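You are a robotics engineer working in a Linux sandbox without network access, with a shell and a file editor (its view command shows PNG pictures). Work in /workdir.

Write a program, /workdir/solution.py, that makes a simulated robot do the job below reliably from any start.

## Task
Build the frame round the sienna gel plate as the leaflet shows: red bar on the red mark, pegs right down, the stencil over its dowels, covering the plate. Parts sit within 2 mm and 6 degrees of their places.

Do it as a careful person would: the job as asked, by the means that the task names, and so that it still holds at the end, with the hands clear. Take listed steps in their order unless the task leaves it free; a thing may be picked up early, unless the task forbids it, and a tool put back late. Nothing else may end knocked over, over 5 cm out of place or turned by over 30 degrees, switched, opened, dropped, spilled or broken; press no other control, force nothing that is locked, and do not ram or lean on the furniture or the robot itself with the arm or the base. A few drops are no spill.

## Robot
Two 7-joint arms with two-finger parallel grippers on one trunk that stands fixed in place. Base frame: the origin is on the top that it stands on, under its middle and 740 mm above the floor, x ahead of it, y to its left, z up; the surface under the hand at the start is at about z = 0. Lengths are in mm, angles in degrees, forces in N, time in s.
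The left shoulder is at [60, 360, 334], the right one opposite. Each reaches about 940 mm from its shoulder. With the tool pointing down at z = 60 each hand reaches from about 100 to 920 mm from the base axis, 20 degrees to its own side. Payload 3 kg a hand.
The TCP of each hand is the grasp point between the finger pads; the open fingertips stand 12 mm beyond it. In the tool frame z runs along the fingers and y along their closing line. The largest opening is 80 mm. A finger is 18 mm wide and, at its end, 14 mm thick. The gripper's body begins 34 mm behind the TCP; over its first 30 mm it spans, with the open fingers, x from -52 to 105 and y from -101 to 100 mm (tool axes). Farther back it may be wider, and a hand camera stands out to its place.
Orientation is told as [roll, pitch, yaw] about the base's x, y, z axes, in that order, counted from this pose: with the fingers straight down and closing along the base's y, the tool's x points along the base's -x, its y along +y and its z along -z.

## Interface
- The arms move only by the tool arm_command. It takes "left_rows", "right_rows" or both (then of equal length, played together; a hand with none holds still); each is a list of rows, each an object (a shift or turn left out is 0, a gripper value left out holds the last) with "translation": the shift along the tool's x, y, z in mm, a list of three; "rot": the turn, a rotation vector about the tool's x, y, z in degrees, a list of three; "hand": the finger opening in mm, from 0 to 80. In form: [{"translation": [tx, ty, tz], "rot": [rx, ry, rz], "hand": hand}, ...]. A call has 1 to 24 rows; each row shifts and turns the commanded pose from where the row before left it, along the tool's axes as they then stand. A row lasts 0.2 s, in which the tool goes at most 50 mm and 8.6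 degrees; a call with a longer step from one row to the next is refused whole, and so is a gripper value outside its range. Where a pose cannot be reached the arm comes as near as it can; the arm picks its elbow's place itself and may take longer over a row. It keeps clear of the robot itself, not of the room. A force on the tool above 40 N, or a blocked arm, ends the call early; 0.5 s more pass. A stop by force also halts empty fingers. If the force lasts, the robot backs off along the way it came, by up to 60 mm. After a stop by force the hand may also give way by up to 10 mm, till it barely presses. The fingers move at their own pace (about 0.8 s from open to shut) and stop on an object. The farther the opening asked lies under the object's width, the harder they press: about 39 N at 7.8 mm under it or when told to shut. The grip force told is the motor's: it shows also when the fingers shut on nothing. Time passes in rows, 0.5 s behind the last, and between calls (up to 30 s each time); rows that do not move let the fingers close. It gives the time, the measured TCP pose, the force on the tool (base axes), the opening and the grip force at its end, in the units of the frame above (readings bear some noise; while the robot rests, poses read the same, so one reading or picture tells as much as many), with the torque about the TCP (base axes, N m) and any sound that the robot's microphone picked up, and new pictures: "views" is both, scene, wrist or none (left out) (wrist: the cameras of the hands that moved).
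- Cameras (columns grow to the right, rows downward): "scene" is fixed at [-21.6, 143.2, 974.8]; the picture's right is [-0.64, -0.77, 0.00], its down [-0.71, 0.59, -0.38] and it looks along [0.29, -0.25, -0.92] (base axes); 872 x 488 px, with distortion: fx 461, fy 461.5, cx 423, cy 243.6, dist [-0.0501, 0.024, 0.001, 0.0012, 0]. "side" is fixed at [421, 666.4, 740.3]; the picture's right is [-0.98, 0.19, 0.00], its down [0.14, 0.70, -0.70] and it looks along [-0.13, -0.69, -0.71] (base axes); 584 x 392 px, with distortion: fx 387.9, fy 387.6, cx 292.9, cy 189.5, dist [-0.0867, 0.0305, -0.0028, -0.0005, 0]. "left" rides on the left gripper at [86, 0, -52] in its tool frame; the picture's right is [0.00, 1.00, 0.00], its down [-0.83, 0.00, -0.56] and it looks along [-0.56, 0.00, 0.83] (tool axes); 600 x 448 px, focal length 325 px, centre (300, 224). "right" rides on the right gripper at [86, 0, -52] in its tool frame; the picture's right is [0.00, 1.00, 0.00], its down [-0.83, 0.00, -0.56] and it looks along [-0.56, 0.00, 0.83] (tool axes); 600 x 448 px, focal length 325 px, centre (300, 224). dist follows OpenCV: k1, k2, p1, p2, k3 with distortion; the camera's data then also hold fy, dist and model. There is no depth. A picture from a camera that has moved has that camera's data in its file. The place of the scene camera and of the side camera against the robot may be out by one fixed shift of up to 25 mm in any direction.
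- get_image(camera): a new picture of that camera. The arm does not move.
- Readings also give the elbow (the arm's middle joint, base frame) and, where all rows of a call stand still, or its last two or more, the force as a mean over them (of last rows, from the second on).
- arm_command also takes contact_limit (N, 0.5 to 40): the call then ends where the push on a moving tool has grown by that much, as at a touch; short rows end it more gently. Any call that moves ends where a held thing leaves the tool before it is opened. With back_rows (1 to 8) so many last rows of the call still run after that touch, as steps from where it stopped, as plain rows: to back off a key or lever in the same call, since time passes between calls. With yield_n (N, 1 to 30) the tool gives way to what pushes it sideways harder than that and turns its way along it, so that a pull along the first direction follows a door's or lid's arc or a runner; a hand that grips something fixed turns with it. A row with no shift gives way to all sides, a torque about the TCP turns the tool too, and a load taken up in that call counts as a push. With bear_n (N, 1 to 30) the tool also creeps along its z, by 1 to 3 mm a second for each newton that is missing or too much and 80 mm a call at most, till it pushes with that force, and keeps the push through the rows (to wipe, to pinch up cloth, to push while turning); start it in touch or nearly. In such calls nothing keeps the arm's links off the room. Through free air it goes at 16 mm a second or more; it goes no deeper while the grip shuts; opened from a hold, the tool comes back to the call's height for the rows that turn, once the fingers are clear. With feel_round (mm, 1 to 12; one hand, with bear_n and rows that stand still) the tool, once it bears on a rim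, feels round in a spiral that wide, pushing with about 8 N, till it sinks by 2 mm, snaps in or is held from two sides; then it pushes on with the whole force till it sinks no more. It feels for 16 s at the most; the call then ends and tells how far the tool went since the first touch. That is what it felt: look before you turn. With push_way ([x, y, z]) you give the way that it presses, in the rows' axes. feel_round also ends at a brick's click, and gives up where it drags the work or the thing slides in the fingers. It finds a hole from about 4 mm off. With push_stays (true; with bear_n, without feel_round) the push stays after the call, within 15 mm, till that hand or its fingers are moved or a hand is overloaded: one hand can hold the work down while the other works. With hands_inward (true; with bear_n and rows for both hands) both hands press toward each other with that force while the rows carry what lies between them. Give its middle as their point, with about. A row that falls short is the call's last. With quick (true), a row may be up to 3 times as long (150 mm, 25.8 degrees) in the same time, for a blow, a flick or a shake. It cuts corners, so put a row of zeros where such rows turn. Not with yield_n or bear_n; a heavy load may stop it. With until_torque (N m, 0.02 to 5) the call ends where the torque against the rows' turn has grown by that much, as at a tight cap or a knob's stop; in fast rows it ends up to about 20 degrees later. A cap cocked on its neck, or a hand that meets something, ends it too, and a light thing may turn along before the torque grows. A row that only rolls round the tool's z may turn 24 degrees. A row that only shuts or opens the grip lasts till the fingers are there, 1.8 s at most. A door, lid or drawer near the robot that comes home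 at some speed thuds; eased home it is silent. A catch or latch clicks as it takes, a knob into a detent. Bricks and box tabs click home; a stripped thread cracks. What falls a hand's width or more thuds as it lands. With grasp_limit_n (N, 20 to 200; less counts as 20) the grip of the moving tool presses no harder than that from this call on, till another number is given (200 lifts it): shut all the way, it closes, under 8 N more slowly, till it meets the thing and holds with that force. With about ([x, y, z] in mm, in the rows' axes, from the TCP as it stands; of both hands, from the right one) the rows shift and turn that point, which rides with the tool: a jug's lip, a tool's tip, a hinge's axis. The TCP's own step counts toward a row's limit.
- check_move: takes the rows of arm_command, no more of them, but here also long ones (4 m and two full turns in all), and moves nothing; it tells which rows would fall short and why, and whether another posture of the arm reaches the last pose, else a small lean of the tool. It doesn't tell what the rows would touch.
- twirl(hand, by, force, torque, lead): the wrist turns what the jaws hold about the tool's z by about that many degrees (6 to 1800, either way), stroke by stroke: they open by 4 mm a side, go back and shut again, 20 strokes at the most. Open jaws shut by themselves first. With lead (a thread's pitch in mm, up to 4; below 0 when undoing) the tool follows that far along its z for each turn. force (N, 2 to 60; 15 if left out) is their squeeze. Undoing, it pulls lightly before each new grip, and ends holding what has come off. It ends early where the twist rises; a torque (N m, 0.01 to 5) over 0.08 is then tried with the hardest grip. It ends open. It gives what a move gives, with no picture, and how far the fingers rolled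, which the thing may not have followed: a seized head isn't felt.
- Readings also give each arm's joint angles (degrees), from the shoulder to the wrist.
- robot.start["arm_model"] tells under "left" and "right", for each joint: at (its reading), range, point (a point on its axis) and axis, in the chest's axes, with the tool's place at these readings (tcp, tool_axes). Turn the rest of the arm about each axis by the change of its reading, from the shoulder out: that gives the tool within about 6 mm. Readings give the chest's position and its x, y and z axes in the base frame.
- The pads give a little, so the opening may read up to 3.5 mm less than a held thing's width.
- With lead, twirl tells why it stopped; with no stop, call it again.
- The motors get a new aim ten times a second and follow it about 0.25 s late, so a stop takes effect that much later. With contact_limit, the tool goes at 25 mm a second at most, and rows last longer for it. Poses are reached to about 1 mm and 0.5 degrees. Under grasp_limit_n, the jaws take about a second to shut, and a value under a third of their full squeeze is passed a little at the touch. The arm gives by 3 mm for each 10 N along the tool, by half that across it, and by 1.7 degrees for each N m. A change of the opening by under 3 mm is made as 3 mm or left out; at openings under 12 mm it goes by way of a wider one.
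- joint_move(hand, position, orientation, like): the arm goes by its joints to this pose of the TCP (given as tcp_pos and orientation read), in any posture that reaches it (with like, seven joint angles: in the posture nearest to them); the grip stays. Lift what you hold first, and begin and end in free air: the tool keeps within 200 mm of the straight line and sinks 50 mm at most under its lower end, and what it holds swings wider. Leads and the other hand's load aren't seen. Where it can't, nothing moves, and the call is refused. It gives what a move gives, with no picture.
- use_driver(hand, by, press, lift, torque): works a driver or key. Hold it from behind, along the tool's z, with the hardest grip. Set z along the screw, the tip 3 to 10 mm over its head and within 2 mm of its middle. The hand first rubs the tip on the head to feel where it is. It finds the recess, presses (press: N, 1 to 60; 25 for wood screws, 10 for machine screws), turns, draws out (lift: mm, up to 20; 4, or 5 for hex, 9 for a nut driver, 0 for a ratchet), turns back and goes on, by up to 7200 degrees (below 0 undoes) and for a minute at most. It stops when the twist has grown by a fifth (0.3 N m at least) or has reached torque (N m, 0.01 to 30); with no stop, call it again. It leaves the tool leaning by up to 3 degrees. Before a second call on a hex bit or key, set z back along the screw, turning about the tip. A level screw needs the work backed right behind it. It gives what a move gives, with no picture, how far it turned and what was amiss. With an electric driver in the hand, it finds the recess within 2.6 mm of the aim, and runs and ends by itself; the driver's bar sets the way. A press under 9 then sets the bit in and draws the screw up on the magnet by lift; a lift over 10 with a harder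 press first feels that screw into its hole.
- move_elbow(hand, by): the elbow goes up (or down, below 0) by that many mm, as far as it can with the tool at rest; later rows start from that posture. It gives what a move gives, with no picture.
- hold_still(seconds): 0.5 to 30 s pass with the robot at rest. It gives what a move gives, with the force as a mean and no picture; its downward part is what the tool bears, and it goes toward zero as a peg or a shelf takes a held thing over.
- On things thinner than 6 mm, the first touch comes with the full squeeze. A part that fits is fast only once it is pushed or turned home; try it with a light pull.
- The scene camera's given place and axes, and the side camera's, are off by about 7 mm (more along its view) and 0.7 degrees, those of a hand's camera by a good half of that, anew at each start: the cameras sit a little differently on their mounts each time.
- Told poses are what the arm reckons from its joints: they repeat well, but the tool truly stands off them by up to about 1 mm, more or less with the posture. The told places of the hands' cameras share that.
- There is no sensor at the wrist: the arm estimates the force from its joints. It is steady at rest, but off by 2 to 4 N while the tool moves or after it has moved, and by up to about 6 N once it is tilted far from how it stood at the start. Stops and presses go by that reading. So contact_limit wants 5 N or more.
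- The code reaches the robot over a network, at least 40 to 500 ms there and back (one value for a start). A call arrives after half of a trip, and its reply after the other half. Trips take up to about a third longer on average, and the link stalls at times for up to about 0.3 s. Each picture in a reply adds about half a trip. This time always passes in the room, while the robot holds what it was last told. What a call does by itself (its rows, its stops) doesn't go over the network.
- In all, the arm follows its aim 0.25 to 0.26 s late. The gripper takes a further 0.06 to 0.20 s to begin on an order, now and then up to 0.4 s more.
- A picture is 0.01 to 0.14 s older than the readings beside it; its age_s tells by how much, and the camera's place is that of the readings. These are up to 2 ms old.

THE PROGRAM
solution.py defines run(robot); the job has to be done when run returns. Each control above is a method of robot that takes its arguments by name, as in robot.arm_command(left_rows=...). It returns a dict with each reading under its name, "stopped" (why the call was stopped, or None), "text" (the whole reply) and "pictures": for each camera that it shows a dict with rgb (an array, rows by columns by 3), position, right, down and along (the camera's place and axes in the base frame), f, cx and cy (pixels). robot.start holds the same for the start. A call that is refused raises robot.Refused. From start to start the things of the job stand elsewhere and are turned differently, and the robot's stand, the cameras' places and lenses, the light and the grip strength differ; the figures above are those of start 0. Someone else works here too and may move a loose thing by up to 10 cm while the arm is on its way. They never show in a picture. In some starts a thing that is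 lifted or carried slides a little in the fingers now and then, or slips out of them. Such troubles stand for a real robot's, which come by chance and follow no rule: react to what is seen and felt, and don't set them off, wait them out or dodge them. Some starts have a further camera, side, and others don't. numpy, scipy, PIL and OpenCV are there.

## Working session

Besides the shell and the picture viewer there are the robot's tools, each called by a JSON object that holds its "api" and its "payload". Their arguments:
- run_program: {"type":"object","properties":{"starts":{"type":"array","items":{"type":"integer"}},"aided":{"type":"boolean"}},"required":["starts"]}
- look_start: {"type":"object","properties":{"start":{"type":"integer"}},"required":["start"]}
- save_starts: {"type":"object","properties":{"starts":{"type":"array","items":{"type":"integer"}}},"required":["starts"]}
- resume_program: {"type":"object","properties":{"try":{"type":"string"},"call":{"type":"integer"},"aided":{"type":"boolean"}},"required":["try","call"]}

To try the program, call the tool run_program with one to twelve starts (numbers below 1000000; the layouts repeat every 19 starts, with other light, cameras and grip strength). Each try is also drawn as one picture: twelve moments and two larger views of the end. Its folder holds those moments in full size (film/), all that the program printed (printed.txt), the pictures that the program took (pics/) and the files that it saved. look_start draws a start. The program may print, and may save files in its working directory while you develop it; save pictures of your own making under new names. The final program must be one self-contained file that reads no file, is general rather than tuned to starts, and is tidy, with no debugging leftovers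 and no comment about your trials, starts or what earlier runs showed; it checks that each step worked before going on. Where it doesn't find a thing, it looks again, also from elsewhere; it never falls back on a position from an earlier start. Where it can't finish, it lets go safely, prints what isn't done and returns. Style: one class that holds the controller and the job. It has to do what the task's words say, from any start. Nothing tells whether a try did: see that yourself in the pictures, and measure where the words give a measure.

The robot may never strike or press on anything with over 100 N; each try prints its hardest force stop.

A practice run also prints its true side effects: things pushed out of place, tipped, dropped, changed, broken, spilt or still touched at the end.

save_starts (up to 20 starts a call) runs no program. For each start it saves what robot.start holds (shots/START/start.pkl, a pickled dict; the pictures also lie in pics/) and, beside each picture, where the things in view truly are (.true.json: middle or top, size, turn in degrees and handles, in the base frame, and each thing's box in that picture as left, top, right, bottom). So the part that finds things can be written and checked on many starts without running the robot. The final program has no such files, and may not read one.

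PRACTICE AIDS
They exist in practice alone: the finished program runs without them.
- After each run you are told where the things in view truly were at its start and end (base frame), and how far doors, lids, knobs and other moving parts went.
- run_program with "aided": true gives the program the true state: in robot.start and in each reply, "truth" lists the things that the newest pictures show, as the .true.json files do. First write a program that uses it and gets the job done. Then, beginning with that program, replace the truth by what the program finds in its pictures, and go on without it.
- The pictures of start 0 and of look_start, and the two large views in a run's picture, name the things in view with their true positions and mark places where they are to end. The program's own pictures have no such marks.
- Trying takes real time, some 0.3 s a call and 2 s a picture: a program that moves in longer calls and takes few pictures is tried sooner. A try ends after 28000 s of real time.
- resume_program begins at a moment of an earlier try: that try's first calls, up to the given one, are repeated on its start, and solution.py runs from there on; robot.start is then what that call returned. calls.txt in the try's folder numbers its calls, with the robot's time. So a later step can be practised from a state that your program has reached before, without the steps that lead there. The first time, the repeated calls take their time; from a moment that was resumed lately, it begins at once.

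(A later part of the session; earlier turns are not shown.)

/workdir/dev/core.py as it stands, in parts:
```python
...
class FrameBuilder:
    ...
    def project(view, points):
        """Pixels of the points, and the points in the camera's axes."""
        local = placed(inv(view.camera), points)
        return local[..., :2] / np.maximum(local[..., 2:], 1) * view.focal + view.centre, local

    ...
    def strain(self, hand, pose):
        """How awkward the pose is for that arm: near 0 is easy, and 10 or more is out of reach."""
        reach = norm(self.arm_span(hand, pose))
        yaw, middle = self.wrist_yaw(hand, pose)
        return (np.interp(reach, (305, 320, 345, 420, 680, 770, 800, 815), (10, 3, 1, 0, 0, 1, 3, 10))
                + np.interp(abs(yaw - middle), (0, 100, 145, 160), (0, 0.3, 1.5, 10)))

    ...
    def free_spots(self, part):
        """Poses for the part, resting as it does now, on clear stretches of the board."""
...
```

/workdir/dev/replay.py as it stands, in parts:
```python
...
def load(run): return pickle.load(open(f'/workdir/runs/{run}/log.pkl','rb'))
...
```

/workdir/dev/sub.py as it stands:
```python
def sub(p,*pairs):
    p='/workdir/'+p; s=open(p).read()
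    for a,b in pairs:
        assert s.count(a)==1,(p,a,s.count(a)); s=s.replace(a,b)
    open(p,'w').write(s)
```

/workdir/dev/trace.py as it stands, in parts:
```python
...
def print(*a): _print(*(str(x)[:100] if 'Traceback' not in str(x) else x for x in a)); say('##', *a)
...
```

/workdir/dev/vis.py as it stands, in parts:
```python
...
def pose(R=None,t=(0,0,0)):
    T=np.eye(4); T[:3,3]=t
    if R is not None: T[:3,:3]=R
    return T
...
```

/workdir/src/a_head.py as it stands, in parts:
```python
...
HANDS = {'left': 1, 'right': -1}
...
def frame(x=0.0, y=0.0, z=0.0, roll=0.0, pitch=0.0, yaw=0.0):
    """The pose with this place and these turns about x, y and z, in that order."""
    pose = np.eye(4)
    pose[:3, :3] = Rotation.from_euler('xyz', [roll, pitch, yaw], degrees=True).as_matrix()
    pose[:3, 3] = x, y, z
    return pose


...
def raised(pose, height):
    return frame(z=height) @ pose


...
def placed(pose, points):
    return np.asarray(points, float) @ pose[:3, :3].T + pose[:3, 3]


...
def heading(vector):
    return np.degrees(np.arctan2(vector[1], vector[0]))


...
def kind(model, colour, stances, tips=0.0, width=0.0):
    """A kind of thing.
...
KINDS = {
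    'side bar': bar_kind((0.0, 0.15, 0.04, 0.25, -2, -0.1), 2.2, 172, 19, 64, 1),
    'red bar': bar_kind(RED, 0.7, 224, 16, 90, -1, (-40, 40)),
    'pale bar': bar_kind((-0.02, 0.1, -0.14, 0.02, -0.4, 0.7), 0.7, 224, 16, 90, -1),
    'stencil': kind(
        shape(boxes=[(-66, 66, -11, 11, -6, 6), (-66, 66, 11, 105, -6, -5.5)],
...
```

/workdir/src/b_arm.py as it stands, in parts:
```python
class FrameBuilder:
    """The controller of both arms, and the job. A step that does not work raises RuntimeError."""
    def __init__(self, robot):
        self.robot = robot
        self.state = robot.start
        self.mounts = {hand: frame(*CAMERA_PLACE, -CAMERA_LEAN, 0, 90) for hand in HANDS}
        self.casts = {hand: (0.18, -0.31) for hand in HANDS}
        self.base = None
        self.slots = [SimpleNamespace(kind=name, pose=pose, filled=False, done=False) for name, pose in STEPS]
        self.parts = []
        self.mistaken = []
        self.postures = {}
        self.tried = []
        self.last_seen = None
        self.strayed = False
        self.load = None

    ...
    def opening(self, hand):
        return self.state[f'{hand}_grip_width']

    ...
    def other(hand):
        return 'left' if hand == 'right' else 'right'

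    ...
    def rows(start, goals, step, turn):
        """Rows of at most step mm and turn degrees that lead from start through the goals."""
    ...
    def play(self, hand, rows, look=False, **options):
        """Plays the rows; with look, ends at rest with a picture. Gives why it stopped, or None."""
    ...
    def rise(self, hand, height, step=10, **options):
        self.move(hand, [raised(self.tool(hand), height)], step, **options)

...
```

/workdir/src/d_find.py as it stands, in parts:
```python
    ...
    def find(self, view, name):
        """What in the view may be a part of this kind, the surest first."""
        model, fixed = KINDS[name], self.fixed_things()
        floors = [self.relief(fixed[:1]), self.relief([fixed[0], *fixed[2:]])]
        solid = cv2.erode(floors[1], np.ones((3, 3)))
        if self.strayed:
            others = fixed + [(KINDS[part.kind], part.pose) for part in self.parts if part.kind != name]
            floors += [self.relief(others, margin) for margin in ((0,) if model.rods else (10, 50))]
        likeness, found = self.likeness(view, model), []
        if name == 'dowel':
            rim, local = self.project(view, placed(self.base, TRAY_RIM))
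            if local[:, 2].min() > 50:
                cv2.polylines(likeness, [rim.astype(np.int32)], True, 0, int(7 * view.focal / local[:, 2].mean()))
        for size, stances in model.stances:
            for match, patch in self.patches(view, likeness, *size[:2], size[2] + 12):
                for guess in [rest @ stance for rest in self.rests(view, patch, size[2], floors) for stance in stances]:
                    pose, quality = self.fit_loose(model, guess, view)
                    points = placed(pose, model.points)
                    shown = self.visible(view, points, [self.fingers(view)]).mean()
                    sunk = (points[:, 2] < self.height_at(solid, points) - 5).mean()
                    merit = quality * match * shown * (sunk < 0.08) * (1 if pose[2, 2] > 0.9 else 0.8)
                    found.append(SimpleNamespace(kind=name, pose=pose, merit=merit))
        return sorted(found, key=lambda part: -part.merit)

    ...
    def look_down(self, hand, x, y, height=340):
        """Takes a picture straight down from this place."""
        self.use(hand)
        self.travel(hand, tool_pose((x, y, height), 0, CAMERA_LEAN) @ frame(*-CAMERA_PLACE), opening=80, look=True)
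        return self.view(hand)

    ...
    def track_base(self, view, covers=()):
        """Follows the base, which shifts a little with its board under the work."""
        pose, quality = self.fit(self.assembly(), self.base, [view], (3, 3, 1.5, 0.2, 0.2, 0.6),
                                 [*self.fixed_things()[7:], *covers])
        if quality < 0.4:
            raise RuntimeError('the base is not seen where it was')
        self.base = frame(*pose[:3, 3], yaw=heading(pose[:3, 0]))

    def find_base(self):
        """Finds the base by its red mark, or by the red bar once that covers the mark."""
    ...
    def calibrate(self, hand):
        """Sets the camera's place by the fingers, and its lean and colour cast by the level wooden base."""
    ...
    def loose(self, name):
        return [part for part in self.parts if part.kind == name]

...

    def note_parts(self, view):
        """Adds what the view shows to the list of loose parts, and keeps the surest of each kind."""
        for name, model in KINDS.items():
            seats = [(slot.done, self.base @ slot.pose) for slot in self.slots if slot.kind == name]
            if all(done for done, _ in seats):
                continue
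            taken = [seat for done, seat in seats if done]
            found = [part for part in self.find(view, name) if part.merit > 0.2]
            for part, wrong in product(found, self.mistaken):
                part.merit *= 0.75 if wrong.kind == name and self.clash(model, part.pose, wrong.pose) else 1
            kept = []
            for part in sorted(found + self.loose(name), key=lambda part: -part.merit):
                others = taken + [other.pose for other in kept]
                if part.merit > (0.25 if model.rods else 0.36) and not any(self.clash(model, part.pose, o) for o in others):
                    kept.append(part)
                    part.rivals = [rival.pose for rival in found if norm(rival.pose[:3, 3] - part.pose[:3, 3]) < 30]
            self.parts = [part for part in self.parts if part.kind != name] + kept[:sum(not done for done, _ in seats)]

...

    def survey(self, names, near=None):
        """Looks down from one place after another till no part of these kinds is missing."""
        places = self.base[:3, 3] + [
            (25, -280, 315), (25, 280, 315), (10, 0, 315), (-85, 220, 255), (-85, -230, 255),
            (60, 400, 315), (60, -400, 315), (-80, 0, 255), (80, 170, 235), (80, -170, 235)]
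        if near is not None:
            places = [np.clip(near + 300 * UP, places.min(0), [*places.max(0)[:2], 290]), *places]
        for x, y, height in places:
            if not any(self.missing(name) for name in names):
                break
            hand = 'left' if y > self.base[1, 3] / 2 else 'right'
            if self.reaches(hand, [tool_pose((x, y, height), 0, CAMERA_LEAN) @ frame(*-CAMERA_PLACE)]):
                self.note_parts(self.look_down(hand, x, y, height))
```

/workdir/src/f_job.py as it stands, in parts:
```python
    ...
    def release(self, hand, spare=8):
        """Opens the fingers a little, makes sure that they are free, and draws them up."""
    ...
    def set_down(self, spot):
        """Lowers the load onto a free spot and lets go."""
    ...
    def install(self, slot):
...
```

```bash
cd /workdir && cat src/e_plan.py src/f_job.py
```

```text
    # ------------------------------------------------------------------ choosing hand and grip

    def obstacles(self, but=None):
        """All that the hands must keep off, as (model, pose)."""
        things = [(KINDS[part.kind], part.pose) for part in self.parts if part is not but]
        return things if self.base is None else [*things, *self.fixed_things(), (SURROUNDINGS, self.base)]

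    def clearance(self, heights, pose, points):
        points = placed(pose, points)
        return (points[:, 2] - self.height_at(heights, points)).min()

    def strain(self, hand, pose):
        """How awkward the pose is for that arm: near 0 is easy, and 10 or more is out of reach."""
        reach = norm(self.arm_span(hand, pose))
        yaw, middle = self.wrist_yaw(hand, pose)
        return (np.interp(reach, (305, 320, 345, 420, 680, 770, 800, 815), (10, 3, 1, 0, 0, 1, 3, 10))
                + np.interp(abs(yaw - middle), (0, 100, 145, 160), (0, 0.3, 1.5, 10)))

    @staticmethod
    def grip_at(pose, height, yaw=0, pitch=0, slide=0):
        """The tool with the lowest corner of its fingertips this high above the pose's origin."""
        lean = np.radians(pitch)
        return pose @ frame(slide) @ tool_pose((0, 0, height + TIP * np.cos(lean) + 9 * abs(np.sin(lean))), yaw, pitch)

    def grips(self, part, for_hand_over=False):
        """The ways to take the part, as (cost, tool pose, width between the fingers)."""
        model, pose = KINDS[part.kind], part.pose
        if model.rods and abs(pose[2, 2]) > 0.8:
            upright = frame(*pose[:3, 3])
            return [(abs(pitch) / 14, self.grip_at(upright, model.tips, yaw, pitch), model.width)
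                    for yaw in range(0, 360, 15) for pitch in (0, 15, -15, 22, -22, 30, -30, 40)]
        if model.rods:
            level = frame(*pose[:3, 3], yaw=heading(pose[:3, 2]))
            if for_hand_over:
                return [(-pitch / 14, self.grip_at(level, -4.5, 0, pitch, -11), model.width) for pitch in (0, -12)]
            pitches = (0, 12, -12, 22, -22, 32)
            sideways = [(abs(pitch) / 14 + abs(skew) / 12 + abs(slide) / 8,
                         self.grip_at(level, -4.5, yaw + skew, pitch, slide), model.width)
                        for yaw, skew, pitch, slide in product((0, 180), (0, 15, -15), pitches, (0, 7, -7, 15, -15))]
            endways = [(2 + abs(pitch) / 14 + abs(slide) / 4 + (tips + 4.5) / 2,
                        self.grip_at(level @ frame(yaw=90), tips, yaw, pitch, slide), 36)
                       for yaw, pitch, slide, tips in product((0, 180), pitches, (0, 4, -4, 7, -7), (-4.5, -1))]
            return sideways + endways
        rolled = pose @ frame(roll=-90 * np.round(heading(pose[2, [2, 1]]) / 90))
        return [(abs(pitch) / 9 + abs(slide) / 20 + lift / 2,
                 self.grip_at(rolled, model.tips + lift, yaw, pitch, slide), model.width)
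                for yaw, pitch, slide, lift in product((0, 180), (0, 12, -12, 20), (0, 15, -15, 30, -30), (0, 2, 3.5))]

    def plan(self, part, grips, goals):
        """Chooses hand, grip and opening to bring the part to one of its goals, or gives None.

        goals holds the poses of the part that will do, for each hand."""
        heights, options = self.relief(self.obstacles(but=part) + ROBOT_ROOM, 2), []
        for cost, grip, width in grips:
            spare = next((spare for spare in (18, 10, 6) if self.clearance(heights, grip, hand_points(width + spare)) > 0.3), 0)
            for hand in HANDS if spare else ():
                effort = cost + self.strain(hand, grip) + (18 - spare) / 6
                effort += sum(self.alike(plan, hand, grip) for plan in self.tried)
                if effort < 10:
                    options.append((effort, hand, grip, width, spare))
        plans = []
        for effort, hand, grip, width, spare in sorted(options, key=lambda option: option[0])[:150]:
            puts = [goal @ inv(part.pose) @ grip for goal in goals[hand]]
            costs = [self.strain(hand, put) + abs(self.wrist_yaw(hand, put)[0] - self.wrist_yaw(hand, grip)[0]) / 250
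                     + 10 * (self.clearance(heights, put, hand_points(width)[72:]) < 2) for put in puts]
            plans += [SimpleNamespace(cost=effort + costs[index], hand=hand, grip=grip, width=width, spare=spare,
                                      put=puts[index], goal=index) for index in np.argsort(costs)[:2]]
        for _ in range(40):
            best = min(plans, key=lambda plan: plan.cost, default=None)
            if best is None or best.cost >= 10:
                break
            if self.reaches(best.hand, [best.grip, best.put]):
                self.tried.append(best)
                return best
            for plan in plans:
                plan.cost += 10 if plan is best else 0.4 * self.alike(best, plan.hand, plan.grip)
        return None

    @staticmethod
    def alike(plan, hand, grip):
        """Whether the plan takes its part with this hand and much the same grip."""
        return plan.hand == hand and norm(plan.grip[:3, 3] - grip[:3, 3]) < 12 and norm(gap(plan.grip, grip)[1]) < 32

    def free_spots(self, part):
        """Poses for the part, resting as it does now, on clear stretches of the board."""
        points = KINDS[part.kind].points
        heights, level, spots = self.relief(self.obstacles(but=part), 24), self.base[2, 3] - 12, []
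        resting = nudged(part.pose, -part.pose[:3, 3])
        resting = nudged(resting, turn=np.degrees(np.cross(resting[:3, np.abs(resting[2, :3]).argmax()], UP))
                         * np.sign(resting[2, np.abs(resting[2, :3]).argmax()]))
        for x, y, yaw in product(range(70, -41, -22), range(-330, 331, 22), range(0, 360, 45)):
            spot = self.base @ frame(x, y, -12 - placed(resting, points)[:, 2].min(), yaw=yaw) @ resting
            if np.abs(self.height_at(heights, placed(spot, points[::6])) - level).max() < 1:
                spots.append(spot)
        return sorted(spots, key=lambda spot: norm(spot[:2, 3] - [400, 0]) + norm(gap(spot, part.pose)[0]) / 2)[:24]

    # ------------------------------------------------------------------ taking and handing over

    def look_again(self, hand, part, spread):
        """Fits the part anew in the hand's last picture. Gives the motion from its old pose to the new one."""
        model, view, before = KINDS[part.kind], self.view(hand), part.pose
        guesses = [before, *(nudged(before, shift) for shift in product((-spread, spread), (-spread, spread), (0,)))]
        fits = [self.fit_loose(model, guess, view, 7) for guess in guesses + part.rivals]
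        pose, quality = max(fits, key=lambda fit: fit[1] - min(0.1, 0.01 * norm(np.hstack(gap(before, fit[0])))))
        if quality < (0.3 if model.rods else 0.5):
            self.forget(part)
            self.mistaken.append(part)
            raise RuntimeError(f'the {part.kind} is not where it was seen')
        part.pose, part.rivals = pose, []
        shift, turn = gap(before, pose)
        if norm(shift) > 8 or pose[:3, 2] @ before[:3, 2] < 0.94:
            raise RuntimeError(f'the {part.kind} rests otherwise than it seemed')
        if model.rods:
            turn = UP * wrapped(heading(pose[:3, 2]) - heading(before[:3, 2])) * (abs(pose[2, 2]) < 0.8)
        return nudged(before, shift, turn) @ inv(before)

    def take(self, part, plan):
        """Grips the part and lifts it. It looks on the way down, and again before the fingers shut."""
        hand, grip = plan.hand, plan.grip
        self.last_seen = part.pose[:3, 3]
        self.travel(hand, raised(grip, 65), opening=max(50, plan.width + plan.spare), look=True)
        grip = self.look_again(hand, part, 3) @ grip
        self.move(hand, [raised(grip, 30)], 15, opening=plan.width + plan.spare)
        self.move(hand, [raised(grip, 6)], 4, contact_limit=10)
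        self.move(hand, [grip], 2, contact_limit=10, look=True)
        if norm(gap(grip, self.look_again(hand, part, 2) @ grip)[0]) > 4:
            raise RuntimeError(f'the {part.kind} is not between the fingers')
        self.forget(part)
        self.grasp(hand, part.kind, part.pose, plan.width)
        self.rise(hand, 20, 5)

    def grasp(self, hand, name, pose, width):
        """Shuts the fingers on the part at this pose."""
        held = inv(self.tool(hand)) @ pose
        held[1, 3] = 0
        self.set_fingers(hand, 0)
        if not width - 10 < self.opening(hand) < width + 3:
            raise RuntimeError(f'the fingers missed the {name}')
        self.load = SimpleNamespace(hand=hand, kind=name, pose=held)

    def release(self, hand, spare=8):
        """Opens the fingers a little, makes sure that they are free, and draws them up."""
        self.load = None
        for _ in range(3):
            self.set_fingers(hand, min(80, self.opening(hand) + spare))
            if self.state[f'{hand}_grip_force'] < 5:
                break
        self.rise(hand, 30, 7)

    def fit_load(self, view):
        """Finds out how the load lies in the fingers, where it may have slid."""
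        model, expected = KINDS[self.load.kind], view.tool @ self.load.pose
        slides = [(0, 0, 0), (0, 3, 0), (0, 6, 0), (4, 0, 0), (-4, 0, 0), (0, 1, 5), (0, 1, -5), (0, 1, 11), (0, 1, -11)]
        doubt = (0.5, 0.5, 1.5, 0.7, 0.7, 1) if model.rods else (1.5, 1, 2, 0.5, 1, 1)
        fits = [self.fit(model, view.tool @ frame(x, 0, z, pitch=pitch) @ self.load.pose, [view], doubt, reach=6)
                for x, z, pitch in slides]
        pose, quality = max(fits, key=lambda fit: fit[1] - min(0.15, 0.035 * norm(np.hstack(gap(expected, fit[0])))))
        if quality < 0.25 or self.opening(view.hand) < 4:
            raise RuntimeError(f'the {self.load.kind} is not seen in the fingers')
        self.load.pose = inv(view.tool) @ pose
        return model, pose

    def set_down(self, spot):
        """Lowers the load onto a free spot and lets go."""
        hand, name = self.load.hand, self.load.kind
        put = spot @ inv(self.load.pose)
        self.travel(hand, raised(put, 14))
        self.play(hand, self.rows(self.tool(hand), [raised(put, -1)], 1.2, 2), contact_limit=7)
        self.release(hand)
        self.parts.append(SimpleNamespace(kind=name, pose=spot, merit=0.5, rivals=[]))

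    def stand_up(self, part, slot):
        """Takes a lying rod with one hand, turns it upright in the air and passes it to the other."""
        model, seat, meetings = KINDS[part.kind], self.base @ slot.pose, {}
        for giver, side in HANDS.items():
            can_finish = self.strain(self.other(giver), tool_pose(seat[:3, 3] + 25 * UP)) < 3
            meetings[giver] = [frame(400, y * side, 190, yaw=-90 * side) @ frame(yaw=twist)
                               for y in (0, 60) for twist in (0, 20 * side, -20 * side) if can_finish]
        ends = [part.pose] + [part.pose @ frame(roll=180)] * (part.kind == 'dowel')
        for end in ends:
            ahead = unit(end[:3, 2])
            across = unit(np.cross(UP, ahead))
            part.pose = end.copy()
            part.pose[:3, :2] = np.c_[np.cross(across, ahead), across]
            plan = self.plan(part, self.grips(part, for_hand_over=True), meetings)
            if plan:
                break
        else:
            return False
        self.take(part, plan)
        giver, taker, meeting = plan.hand, self.other(plan.hand), meetings[plan.hand][plan.goal]
        self.rise(giver, 130, 20)
        self.travel(giver, plan.put, look=True)
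        pose = self.fit_load(self.view(giver))[1]
        grip = self.grip_at(frame(*pose[:3, 3]), model.tips + 2, heading(meeting[:3, 0]) + 180)
        self.travel(taker, raised(grip, 50), opening=40, look=True)
        covers = [(finger_shape(self.opening(giver))[0], self.tool(giver))]
        seen, quality = self.fit(model, pose, [self.view(taker)], (2, 2, 0.7, 1, 1, 1), covers)
        if quality < 0.3:
            raise RuntimeError(f'the {part.kind} is not seen in the other hand')
        grip = nudged(grip, seen[:3, 3] - pose[:3, 3])
        self.move(taker, [raised(grip, 22)], 10)
        self.move(taker, [grip], 3, contact_limit=10)
        self.grasp(taker, part.kind, seen, model.width)
        self.set_fingers(giver, 40)
        self.move(giver, [self.tool(giver) @ frame(z=-70)], 15)
        self.park(giver)
        puts = [seat @ frame(yaw=yaw) @ inv(self.load.pose) for yaw in range(0, 360, 15)]
        self.load.pose = self.load.pose @ frame(yaw=-15 * np.argmin([self.strain(taker, put) for put in puts]))
        return True

    # ------------------------------------------------------------------ putting parts in

    def aim(self, slot, lift, aside=0):
        """Holds the load above its place and measures both in one picture. Gives the pose of the place."""
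        hand = self.load.hand
        self.travel(hand, self.base @ slot.pose @ frame(0, aside, lift + 8) @ inv(self.load.pose))
        for _ in range(3):
            hover = self.base @ slot.pose @ frame(0, aside, lift)
            self.move(hand, [hover @ inv(self.load.pose)], 5, 2, look=True)
            view = self.view(hand)
            load = self.fit_load(view)
            self.track_base(view, [load])
            shift, turn = gap(load[1], self.base @ slot.pose @ frame(0, aside, lift))
            if norm(shift) < 3 and norm(turn) < 2.5:
                return self.seat(slot, view, [load])
            self.rise(hand, 6)
        raise RuntimeError(f'the {slot.kind} does not stay put in the fingers')

    def seat(self, slot, view, covers=()):
        """Where the part belongs. Pegs, dowels and stencil go by the bar under them, which has a little play."""
        if slot.kind.endswith('bar'):
            return self.base @ slot.pose
        bar = self.slots[2 if slot.pose[0, 3] > 0 else 3]
        covers = [*covers, *(thing for thing in self.fixed_things()[2:] if thing[0] is not KINDS[bar.kind])]
        pose, quality = self.fit(KINDS[bar.kind], self.base @ bar.pose, [view], (0.5, 0.5, 0.02, 0.02, 0.02, 0.2), covers, 3)
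        if quality < 0.35:
            raise RuntimeError(f'the {bar.kind} is not seen in its place')
        return pose @ inv(bar.pose) @ slot.pose

    def roll_in(self, slot, seat, steps):
        """Leads a bar through (along, outward, lift, roll) steps, rolled about its outer lower edge."""
        outward = np.sign(slot.pose[:3, 1] @ slot.pose[:3, 3])
        edge = np.array([0, 10 * outward, KINDS[slot.kind].boxes[:, 2].min()])
        way = [seat @ frame(*(edge + [along, outward * out, lift]), -outward * roll) @ frame(*-edge) @ inv(self.load.pose)
               for along, out, lift, roll in steps]
        self.move(self.load.hand, way[:1], 4, 2)
        self.play(self.load.hand, self.rows(self.tool(self.load.hand), way[1:], 1.1, 1))

    def put_side_bar(self, slot):
        """Dips one edge into the pocket, lets the pocket's ends and wall guide it, and lays it flat."""
        self.roll_in(slot, self.aim(slot, 16), [
            (-1.8, -1.5, 6, 5), (-1.8, -1.5, -0.5, 5), (2, -1.5, -0.5, 5), (-1.5, -1.5, -0.5, 5), (0, -1.5, -0.5, 5),
            (0, 1.8, -0.5, 5), (0, 1.5, -1.5, 0), (0, 0, -2, 0)])
        self.release(self.load.hand, 4.5)

    def put_cross_bar(self, slot):
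        """Lays the bar in the side bars' notches, a little off lengthwise, and pushes it on till it drops."""
        hand = self.load.hand
        end = -HANDS[hand] * np.sign((self.base @ slot.pose)[1, 0])
        seat = self.aim(slot, 24)
        self.roll_in(slot, seat, [(6 * end, out, lift, roll) for out, lift, roll in (
            (-1.5, 19, 5), (-1.5, 13, 5), (1.8, 13, 5), (1.5, 12, 0), (0, 11, 0), (0, 7.5, 0))])
        self.release(hand, 9)
        push = min((self.grip_at(seat, 4, yaw, slide=121 * end) for yaw in (0, 180)), key=lambda pose: self.strain(hand, pose))
        back = seat[:3, 0] * end
        self.travel(hand, nudged(push, 11 * back + 26 * UP), opening=0)
        self.move(hand, [nudged(push, 11 * back)], 4, contact_limit=10)
        self.play(hand, self.rows(self.tool(hand), [nudged(push, -0.7 * back)], 1, 1))
        self.move(hand, [nudged(push, 4 * back), nudged(push, 4 * back + 35 * UP)], 6)

    def push_down(self, hand, goal, entry, firmness):
        """Pushes the tool down to the goal step by step, giving way sideways. Gives how far it is short.

        It pushes gently while it is still entry mm or more above the goal, then with up to firmness N."""
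        self.play(hand, [{}] * 2)
        idle, before = self.force(hand), np.inf
        for _ in range(45):
            shift, push = gap(self.tool(hand), goal)[0], self.force(hand) - idle
            short = -shift[2]
            bottomed = short < 1 and before - short < 0.4 and push[2] > 6
            if short < -1.2 or bottomed or push[2] > (min(firmness, 17) if short > entry else firmness):
                break
            step = np.r_[np.clip(0.35 * shift[:2] + 0.06 * push[:2], -0.6, 0.6), -2.0] @ self.tool(hand)[:3, :3]
            before = short
            self.play(hand, [{'translation': (step / 2).tolist()}] * 2 + [{}] * 2)
        self.play(hand, self.rows(self.tool(hand), [raised(self.tool(hand), max(0, push[2] - 3) * 0.3)], 2, 1))
        return short

    def put_straight_in(self, slot, depth, firmness, aside=0):
        """Lowers a peg, a dowel or the stencil by depth mm into its place, feeling round where it catches."""
        hand = self.load.hand
        goal = self.aim(slot, depth + 7, aside) @ inv(self.load.pose)
        self.move(hand, [raised(goal, depth + 6)], 4, 1)
        self.move(hand, [raised(goal, depth + 2)], 1.5, 1)
        for attempt in range(3):
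            if attempt:
                down = -UP @ self.tool(hand)[:3, :3]
                self.play(hand, [{}] * 3, bear_n=12, feel_round=2 + attempt, push_way=down.tolist())
                self.rise(hand, 2)
                if short > depth - 4 > -gap(self.tool(hand), goal)[0][2] - 3:
                    goal[:2, 3] = self.tool(hand)[:2, 3]
            short = self.push_down(hand, goal, depth - 2.5, firmness)
            if short < 1.2:
                break
        if short > depth - 4:
            self.rise(hand, 20, 4)
            raise RuntimeError(f'the {slot.kind} does not go in')
        self.release(hand, 11)

    def stand_over(self, slot, lift, opening):
        """Brings a hand over a place. Gives that hand, and its pose with the fingertips on the seated part."""
        top, seat = KINDS[slot.kind].points[:, 2].max(), self.base @ slot.pose
        heights = self.relief(self.obstacles(), 2)
        options = [(hand, self.grip_at(frame(*seat[:3, 3]), top, yaw)) for hand in HANDS for yaw in range(0, 360, 30)]
        for hand, goal in sorted(options, key=lambda option: self.strain(*option)):
            if self.clearance(heights, raised(goal, 1.5), hand_points(0)) > 0 and self.reaches(hand, [goal]):
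                self.travel(hand, raised(goal, lift), opening=opening)
                return hand, goal
        raise RuntimeError(f'no hand reaches the place of the {slot.kind}')

    def press(self, slot, proud):
        """Presses a part that stands proud of its place down with the shut fingertips."""
        hand, goal = self.stand_over(slot, proud + 25, 0)
        self.move(hand, [raised(goal, proud + 3)], 4)
        self.push_down(hand, goal, np.inf, 33)
        self.rise(hand, 30)
        return hand

    def measure(self, hand, slot):
        """Looks at a place from the hand over it, and from high above.

        Gives the pose of the part there and how far its corners are out, or None if the place is empty."""
        model, views = KINDS[slot.kind], []
        self.rise(hand, 35, 20, opening=80, look=True)
        for view in (self.view(hand), self.look_down(hand, self.base[0, 3] + 15, self.base[1, 3], 250)):
            self.track_base(view, [(model, self.base @ slot.pose)])
            views.append((view, self.base))
        for view, base in views:
            view.camera, view.tool = (self.base @ inv(base) @ pose for pose in (view.camera, view.tool))
        seat = self.base @ slot.pose
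        doubt = (0.7, 0.7, 3, 2, 2, 1) if model.rods else (3, 2, 3, 3, 2, 1)
        pose, quality = self.best_fit(model, [raised(seat, lift) for lift in (0, 3, 8, 14)], [view for view, _ in views],
                                      doubt, self.fixed_things()[2:], reach=6)
        return (pose, placed(pose, model.solids[0]) - placed(seat, model.solids[0])) if quality > 0.35 else None

    def confirm(self, slot, hand=None):
        """Makes sure that the part which was let go in this place sits right down, pressing it if need be."""
        hand = hand or self.stand_over(slot, 30, 80)[0]
        for _ in range(3):
            found = self.measure(hand, slot)
            if found is None:
                slot.filled = False
                raise RuntimeError(f'the {slot.kind} is not seen in its place')
            pose, errors = found
            if errors[:, 2].mean() < 1.2 and np.abs(errors).max() < 2.3:
                slot.done = True
                return
            if slot.kind.endswith('bar') or np.abs(errors[:, :2].mean(0)).max() > 3:
                slot.filled = False
                self.parts.append(SimpleNamespace(kind=slot.kind, pose=pose, merit=0.5, rivals=[]))
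                break
            hand = self.press(slot, errors[:, 2].max())
        raise RuntimeError(f'the {slot.kind} does not sit right down')

    # ------------------------------------------------------------------ the job

    def fetch(self, slot, may_move=True):
        """Gets a part for this place into a hand, the right way up."""
        model, seat = KINDS[slot.kind], self.base @ slot.pose
        if not self.loose(slot.kind):
            self.survey([slot.kind], self.last_seen)
        if not self.loose(slot.kind):
            self.mistaken = []
            raise RuntimeError(f'no {slot.kind} is found')
        parts = sorted(self.loose(slot.kind), key=lambda part: (part.pose[2, 2] < 0.8, norm(gap(part.pose, seat)[0])))
        for part in parts:
            if part.pose[2, 2] > 0.8:
                turns = range(0, 360, 15 if model.rods else 360 if slot.kind == 'stencil' else 180)
                goals = [seat @ frame(yaw=turn) for turn in turns]
                plan = self.plan(part, self.grips(part), dict.fromkeys(HANDS, goals))
                if plan:
                    self.take(part, plan)
                    self.load.pose = self.load.pose @ frame(yaw=-turns[plan.goal])
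                    return
            elif model.rods and self.stand_up(part, slot):
                return
        for part in parts if may_move else ():
            spots = self.free_spots(part)
            plan = self.plan(part, self.grips(part), dict.fromkeys(HANDS, spots))
            if plan:
                self.take(part, plan)
                self.set_down(spots[plan.goal])
                return self.fetch(slot, may_move=False)
        self.mistaken += parts
        self.parts = [part for part in self.parts if part.kind != slot.kind]
        raise RuntimeError(f'no hand can take the {slot.kind}')

    def install(self, slot):
        if slot.filled:
            return self.confirm(slot)
        self.fetch(slot)
        hand = self.load.hand
        if slot.kind == 'side bar':
            self.put_side_bar(slot)
        elif slot.kind == 'peg':
            self.put_straight_in(slot, 23, 28)
        elif slot.kind == 'dowel':
            self.put_straight_in(slot, 16, 32)
        elif slot.kind == 'stencil':
            self.put_straight_in(slot, 20, 15, aside=28)
        else:
            self.put_cross_bar(slot)
        slot.filled = True
        self.confirm(slot, hand)

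    def recover(self):
        """Puts down what is still held and draws both hands up."""
        self.strayed = True
        if self.load:
            self.last_seen = self.tool(self.load.hand)[:3, 3]
        if self.load and self.opening(self.load.hand) > 4:
            hand = self.load.hand
            self.rise(hand, 25, 5)
            part = SimpleNamespace(kind=self.load.kind, pose=self.tool(hand) @ self.load.pose)
            spot = min(self.free_spots(part), key=lambda spot: self.strain(hand, spot @ inv(self.load.pose)))
            self.set_down(spot)
        self.load = None
        for hand in HANDS:
            if self.tool(hand)[2, 3] < 150:
                self.release(hand)

    def build(self):
        self.find_base()
        for hand in HANDS:
            self.calibrate(self.other(hand))
        self.survey(list(KINDS))
        for slot in self.slots:
            self.tried = []
            for _ in range(8):
                try:
                    self.install(slot)
                    break
                except RuntimeError as trouble:
                    print(f'{slot.kind}: {trouble}')
                    self.recover()
            else:
                break
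        for hand in HANDS:
            self.park(hand)
        print('Not done:', [slot.kind for slot in self.slots if not slot.done])
```

```bash
cd /workdir && cat dev/trace.py dev/rec.py dev/drops.py dev/replay.py dev/build.py dev/sum.sh; ls runs
```

```text
import functools, sys, copy
OUT = open('trace.txt', 'w'); CASES = []
def say(*a): OUT.write(" ".join(map(str, a)) + "\n"); OUT.flush()
def P(T): return '(%.1f %.1f %.1f|z %.2f %.2f %.2f|x%.0f)' % (*T[:3, 3], *T[:3, 2], heading(T[:3, 0]))
def V(v): return '[%s]' % ' '.join('%.1f' % x for x in v)
def tilt(T): return np.degrees(np.arccos(min(1, abs(T[2, 2]))))
def name_of(m): return next((k for k, v in KINDS.items() if v is m), 'base' if len(m.points) > 500 else 'fingers')
def wrap(name, after):
    f = getattr(FrameBuilder, name)
    @functools.wraps(f)
    def g(self, *a, **k):
        if name in ('fit_load', 'measure', 'grasp', 'take', 'survey', 'plan'):
            CASES.append((name, len(self.robot.log) - 1, copy.deepcopy({k: v for k, v in vars(self).items() if k not in ('robot', 'state')}), copy.deepcopy([x for x in a[:2] if not hasattr(x, 'image') and not isinstance(x, list)])))
        r = f(self, *a, **k); caller = sys._getframe(1).f_code.co_name
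        t = after(self, r, caller, *a, **k)
        if t: say('%4d %4.0fs %s: %s' % (len(self.robot.log) - 1, self.state['time_s'], name, t))
        return r
    setattr(FrameBuilder, name, g)
def truths(self, kind, pose, limit=1.6):
    c = [t for t in self.state.get('truth', []) if kind.split()[0] in t['name'] and 'tilt' in t]
    mid = placed(pose, (0, 47, 0) if kind == 'stencil' else (0, 0, 0))
    t = min(c, key=lambda t: norm(np.array(t['centre']) - mid), default=None)
    if not t: return ''
    tt = min(t['tilt'], 180 - t['tilt']); e = mid - t['centre']
    return ' ERR%s t%.0f/%s%s' % (V(e), tilt(pose), tt, ' !!' if np.abs(e).max() > limit or abs(tt - tilt(pose)) > 2.6 else '')
def on_fit(self, r, caller, model, guess, *a, **k):
    d = np.hstack(gap(guess, r[0]))
    if caller in ('stand_up', 'calibrate', 'grasp') or caller in ('track_base', 'seat') and (r[1] < .6 or norm(d[:3]) > 2):
        return '%s %s q%.2f %s%s' % (caller, name_of(model), r[1], V(d), ' !!' if r[1] < .45 else '')
wrap('fit', on_fit)
wrap('fit_load', lambda s, r, c, v: '%s held %s w%.1f%s' % (s.load.kind, P(s.load.pose), v.opening, truths(s, s.load.kind, r[1])))
FITS = []
wrap('fit_loose', lambda s, r, c, m, g, *a: c in ('look_again', '<listcomp>') and FITS.append((r[1], 'q%.2f %s%s' % (r[1], P(r[0]), truths(s, name_of(m), r[0], 2)))))
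def flush(s, *a, **k):
    t = FITS and 'hover %s' % max(FITS)[1]; FITS.clear(); return t
wrap('look_again', lambda s, r, c, h, part, spread: '%s %s q%.2f%s' % (part.kind, P(part.pose), (max(FITS)[0], FITS.clear())[0], truths(s, part.kind, part.pose, 2.2)))
wrap('take', lambda *a, **k: None)
wrap('note_parts', lambda s, r, c, v: ' '.join('%s%.2f(%.0f,%.0f,%.0f)' % (p.kind[:4], p.merit, *p.pose[:3, 3]) for p in s.parts))
wrap('reaches', lambda s, r, c, h, g: not r and '%s NO %s %s' % (h, ' '.join(P(x) for x in g), s.robot.log[-1][2]['text'][:140].replace('\n', ' ')))
wrap('plan', lambda s, r, c, p, *a: '%s %s -> ' % (p.kind, P(p.pose)) + ('%s cost %.1f open %d grip %s put %s%s' % (r.hand, r.cost, r.width + r.spare, P(r.grip), P(r.put), ' !!' * int(r.cost > 4)) if r else 'none !!'))
wrap('grasp', lambda s, r, c, h, *a: '%s w%.1f f%.0f held %s' % (h, s.opening(h), s.state[h + '_grip_force'], P(s.load.pose)))
wrap('push_down', lambda s, r, c, h, g, *a: 'short %.1f off %s%s' % (r, V(gap(g, s.tool(h))[0]), ' !!' * int(r > 1.2)))
wrap('measure', lambda s, r, c, h, slot: r and '%s err mean %s max %.1f base %s%s%s' % (slot.kind, V(r[1].mean(0)), np.abs(r[1]).max(), V(s.base[:3, 3]), truths(s, slot.kind, r[0]), ' !!' * int(np.abs(r[1]).max() > 1.6)))
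wrap('way_round', lambda s, r, c, h, g: r and ' '.join(V(x) for x in r))
wrap('recover', lambda s, r, c: flush(s) or 'done')
_print = print
def print(*a): _print(*(str(x)[:100] if 'Traceback' not in str(x) else x for x in a)); say('##', *a)
def dev_main(robot):
    try: FrameBuilder(robot).build()
    finally:
        L = [r for n, k, r in robot.log if 'right_elbow' in r]; y = min(r['right_elbow'][1] for r in L); j = max(r[h + '_joint angles'][3] for r in L for h in HANDS)
        say('elbow y %.0f j4 %.0f joint_moves %d%s' % (y, j, sum(n == 'joint_move' for n, k, r in robot.log), ' !!' * int(y < -470 or j > 168)))
        pickle.dump(CASES, open('cases.pkl', 'wb'))


import pickle, traceback, time
class Recorder:
    def __init__(s, robot):
        s.r = robot; s.start = robot.start; s.Refused = robot.Refused; s.log = [('start', {}, robot.start)]
    def __getattr__(s, name):
        def call(**kw):
            out = getattr(s.r, name)(**kw)
            s.log.append((name, kw, out))
            if out.get('stopped'): say('## [stop]', len(s.log) - 1, out['stopped'][:110])
            return out
        return call
def run(robot):
    np.set_printoptions(precision=2, suppress=True, linewidth=150)
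    rec = Recorder(robot); t = time.process_time()
    try: dev_main(rec)
    except Exception: print(traceback.format_exc())
    finally:
        pickle.dump(rec.log, open('log.pkl', 'wb')); print('cpu %.0f s' % (time.process_time() - t))

# dev only: lets each kind's parts go once somewhere on the way, to practise the recovery
_travel = FrameBuilder.travel; DROPPED = {}
def dropping(self, hand, goal, opening=None, look=False):
    n = sum(s.done for s in self.slots)
    if self.load and self.load.hand == hand and sys._getframe(1).f_code.co_name == 'aim' and n not in DROPPED and n in DROP_AT:
        DROPPED[n] = 1; rng = np.random.default_rng(int(abs(self.robot.start['left_tcp_pos'][0]) * 10) + n + SEED); move = self.move
        def part_way(hand, goals, step=45, turn=8, **k):
            rows = self.rows(self.tool(hand), goals, step, turn); del self.move
            self.play(hand, rows[:max(1, int(len(rows) * rng.uniform(.25, 1.05)))])
            self.set_fingers(hand, 45); self.rise(hand, 25); self.set_fingers(hand, 0)
            say('## DROP', self.load.kind, V(self.tool(hand)[:3, 3]), [(t['centre'], t['tilt']) for t in self.state.get('truth', []) if self.load.kind.split()[0] in t['name'] and 'tilt' in t and norm(np.subtract(t['centre'], self.tool(hand)[:3, 3])[:2]) < 90])
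            raise RuntimeError('dropped on purpose')
        self.move = part_way
    return _travel(self, hand, goal, opening, look)
FrameBuilder.travel = dropping
DROP_AT = range(11); SEED = 0
"""Replays a logged run through the current code up to a call, to get the builder's state."""
import sys,pickle; sys.path.insert(0,'/workdir/dev')
from core import *
from draw import overlay
np.set_printoptions(precision=2, suppress=True, linewidth=150)
class Stop(Exception): pass
class Fake:
    class Refused(Exception): pass
    def __init__(s,log,upto): s.log=log; s.start=log[0][2]; s.i=0; s.upto=upto
    def __getattr__(s,name):
        def call(**kw):
            if s.i>=s.upto: raise Stop()
            s.i+=1; assert s.log[s.i][0]==name,(s.i,name,s.log[s.i][0]); return s.log[s.i][2]
        return call
def load(run): return pickle.load(open(f'/workdir/runs/{run}/log.pkl','rb'))
def calibrated(log):
    f=Fake(log,10**6); b=FrameBuilder(f); b.find_base()
    for h in HANDS: b.calibrate(b.other(h))
    return b
def view_at(b,log,i):
    b.state=log[i][2]; return b.view(next(h for h in HANDS if h in b.state['pictures']))
def cases(run):
    import pickle
    return pickle.load(open(f'/workdir/runs/{run}/cases.pkl','rb'))
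def builder(run,i,log=None,cs=None):
    """builder in the state of the last recorded case at or before call i"""
    log=log or load(run); cs=cs or cases(run); b=FrameBuilder(Fake(log,0))
    c=[c for c in cs if c[1]<=i]; vars(b).update(__import__('copy').deepcopy((c or cs)[-1 if c else 0][2])); b.state=log[i][2]; return b
def crop(b,v,T,items,half=60,scale=3,gamma=.7):
    c=b.project(v,T[:3,3])[0].astype(int); c=np.clip([600-c[0],448-c[1]],half,[600-half,448-half])
    return overlay(b,v,items,scale,(c[0]-half,c[1]-half,c[0]+half,c[1]+half),gamma)
def grid(ims,cols):
    ims=ims+[ims[0]*0]*(-len(ims)%cols); cv2.imwrite('/tmp/m.png',np.vstack([np.hstack(ims[k:k+cols]) for k in range(0,len(ims),cols)]))
def true_pose(t):
    if 'dowel' in t['name'] and 45<t['tilt']<135: return frame(*t['centre'],pitch=90,yaw=t['yaw']+90)
    return frame(*t['centre'])
import sys,glob
mode=sys.argv[1]
s=''.join(open(f).read() for f in sorted(glob.glob('/workdir/src/*.py')))
open('/workdir/dev/core.py','w').write(s)
if mode=='dev': s+=''.join(open(f).read() for f in ['/workdir/dev/rec.py']+sys.argv[2:])
compile(s,'solution.py','exec')
open('/workdir/solution.py','w').write(s); print(len(s.split('\n')),'lines')
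#!/bin/bash
# anomalies of a run:  dev/sum.sh 026
for d in /workdir/runs/$1_*; do echo "== $(basename $d)"; grep '!!\|^##' $d/trace.txt | grep -v "cpu\|Not done: \[\]" | cut -c1-${2:-170}; done
003_start10
004_start0
005_start0
006_start16
007_start10
008_start16
009_start0
010_start0
011_start0
012_start0
013_start0
014_start0
015_start0
016_start0
017_start0
018_start0
019_start0
020_start19
020_start20
020_start21
020_start22
020_start23
020_start24
020_start25
020_start26
020_start27
020_start28
020_start29
020_start30
021_start31
021_start33
021_start34
021_start35
021_start37
022_start0
023_start0
024_start0
025_start1
025_start10
025_start7
026_start10
026_start12
026_start16
026_start18
027_start10
027_start12
027_start16
027_start18
```

```bash
cd /workdir && cat dev/sub.py && python - <<'E'
import sys; sys.path.insert(0,'dev')
from sub import sub
sub('src/d_find.py',
("""        if name == 'dowel':
            rim,""","""        for corners in [placed(pose, corners) for other, pose in fixed if other is model for corners in model.solids]:
            cv2.fillConvexPoly(likeness, cv2.convexHull(self.project(view, corners)[0].astype(np.int32)), 0)
        if name == 'dowel':
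            rim,"""),
("""    def note_parts(self, view):
        \"\"\"Adds what the view shows to the list of loose parts, and keeps the surest of each kind.\"\"\"
        for name, model in KINDS.items():
""","""    def note_parts(self, view, doubtful=()):
        \"\"\"Adds what the view shows to the list of loose parts, and keeps the surest of each kind.

        Of the doubtful kinds, a weaker likeness is enough.\"\"\"
        for name, model in KINDS.items():
"""),
("""            found = [part for part in self.find(view, name) if part.merit > 0.2]
""","""            found = [part for part in self.find(view, name) if part.merit > 0.15]
            least = (0.25 if model.rods else 0.36) * (0.7 if name in doubtful else 1)
"""),
("""                if part.merit > (0.25 if model.rods else 0.36) and not""","""                if part.merit > least and not"""),
("""    def survey(self, names, near=None):""","""    def survey(self, names, near=None, doubtful=False):"""),
("""self.note_parts(self.look_down(hand, x, y, height))""","""self.note_parts(self.look_down(hand, x, y, height), names if doubtful else ())"""),
)
sub('src/f_job.py',
("""        if not self.loose(slot.kind):
            self.survey([slot.kind], self.last_seen)
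""","""        for doubtful in (False, True):
            if not self.loose(slot.kind):
                self.survey([slot.kind], self.last_seen, doubtful)
"""))
s=open('src/f_job.py').read()
i=s.index('    def recover(self):')
s=s[:i]+'''    def put_aside(self):
        """Sets the load down on a free spot or, failing that, on whatever lies under it."""
        hand = self.load.hand
        try:
            self.rise(hand, 25, 5)
            part = SimpleNamespace(kind=self.load.kind, pose=self.tool(hand) @ self.load.pose)
            spots = sorted(self.free_spots(part), key=lambda spot: self.strain(hand, spot @ inv(self.load.pose)))
            if spots:
                self.set_down(spots[0])
        except RuntimeError as trouble:
            print(f'Setting down: {trouble}')
        if self.load:
            tool = self.tool(hand)
            self.last_seen = tool[:3, 3]
            self.play(hand, self.rows(tool, [raised(tool, 20 - tool[2, 3])], 2, 2), contact_limit=7)
            self.release(hand)

    def recover(self):
        """Puts down what is still held and draws both hands up."""
        self.strayed = True
        if self.load:
            self.last_seen = self.tool(self.load.hand)[:3, 3]
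            if self.opening(self.load.hand) > 4:
                self.put_aside()
        self.load = None
        for hand in HANDS:
            if self.tool(hand)[2, 3] < 150:
                self.release(hand)

    def persist(self, title, tries, step, *arguments):
        """Tries a step till it works, clearing up after each failure. Gives whether it worked."""
        for attempt in range(tries + 1):
            try:
                if attempt:
                    self.recover()
                if attempt < tries:
                    step(*arguments)
                    return True
            except (RuntimeError, self.robot.Refused) as trouble:
                print(f'{title}: {trouble}')
        return False

    def prepare(self):
        """Finds the base, calibrates both hand cameras on it and looks for the parts."""
        self.find_base()
        for hand in HANDS:
            self.calibrate(self.other(hand))
        self.survey(list(KINDS))

    def build(self):
        if self.persist('Looking round', 3, self.prepare):
            for slot in self.slots:
                self.tried = []
                if not self.persist(f'Fitting a {slot.kind}', 12, self.install, slot):
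                    break
        for hand in HANDS:
            self.persist('Clearing the hands', 2, self.park, hand)
        left = [slot.kind for slot in self.slots if not slot.done]
        print(f'Not done: {", ".join(left)}.' if left else 'The frame is built.')
'''
open('src/f_job.py','w').write(s)
open('dev/final.py','w').write('''

def run(robot):
    FrameBuilder(robot).build()
''')
sub('dev/build.py',("compile(s,","else: s+=open('/workdir/dev/final.py').read()\ncompile(s,"))
sub('dev/sum.sh',('Not done: \\[\\]','frame is built'))
sub('src/d_find.py',
("""        if quality < 0.4:
            raise RuntimeError('the base is not seen where it was')
""","""        self.base_lost = quality < 0.4
        if self.base_lost:
            raise RuntimeError('the base is not seen where it was')
"""),
("""                self.base = frame(*pose[:3, 3], yaw=heading(pose[:3, 0]))
                return
""","""                self.base, self.base_lost = frame(*pose[:3, 3], yaw=heading(pose[:3, 0])), False
                return
"""))
sub('src/b_arm.py',("        self.base = None\n","        self.base = None\n        self.base_lost = False\n"))
sub('src/f_job.py',("""    def install(self, slot):
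""","""    def install(self, slot):
        if self.base_lost:
            self.find_base()
"""))
E
sed -i "s/lambda s, r, c, v: ' '.join('%s%.2f/lambda s, r, c, v, *a: ' '.join('%s%.2f/" dev/trace.py
python dev/build.py dev dev/trace.py
```

```text
def sub(p,*pairs):
    p='/workdir/'+p; s=open(p).read()
    for a,b in pairs:
        assert s.count(a)==1,(p,a,s.count(a)); s=s.replace(a,b)
    open(p,'w').write(s)
1271 lines
```

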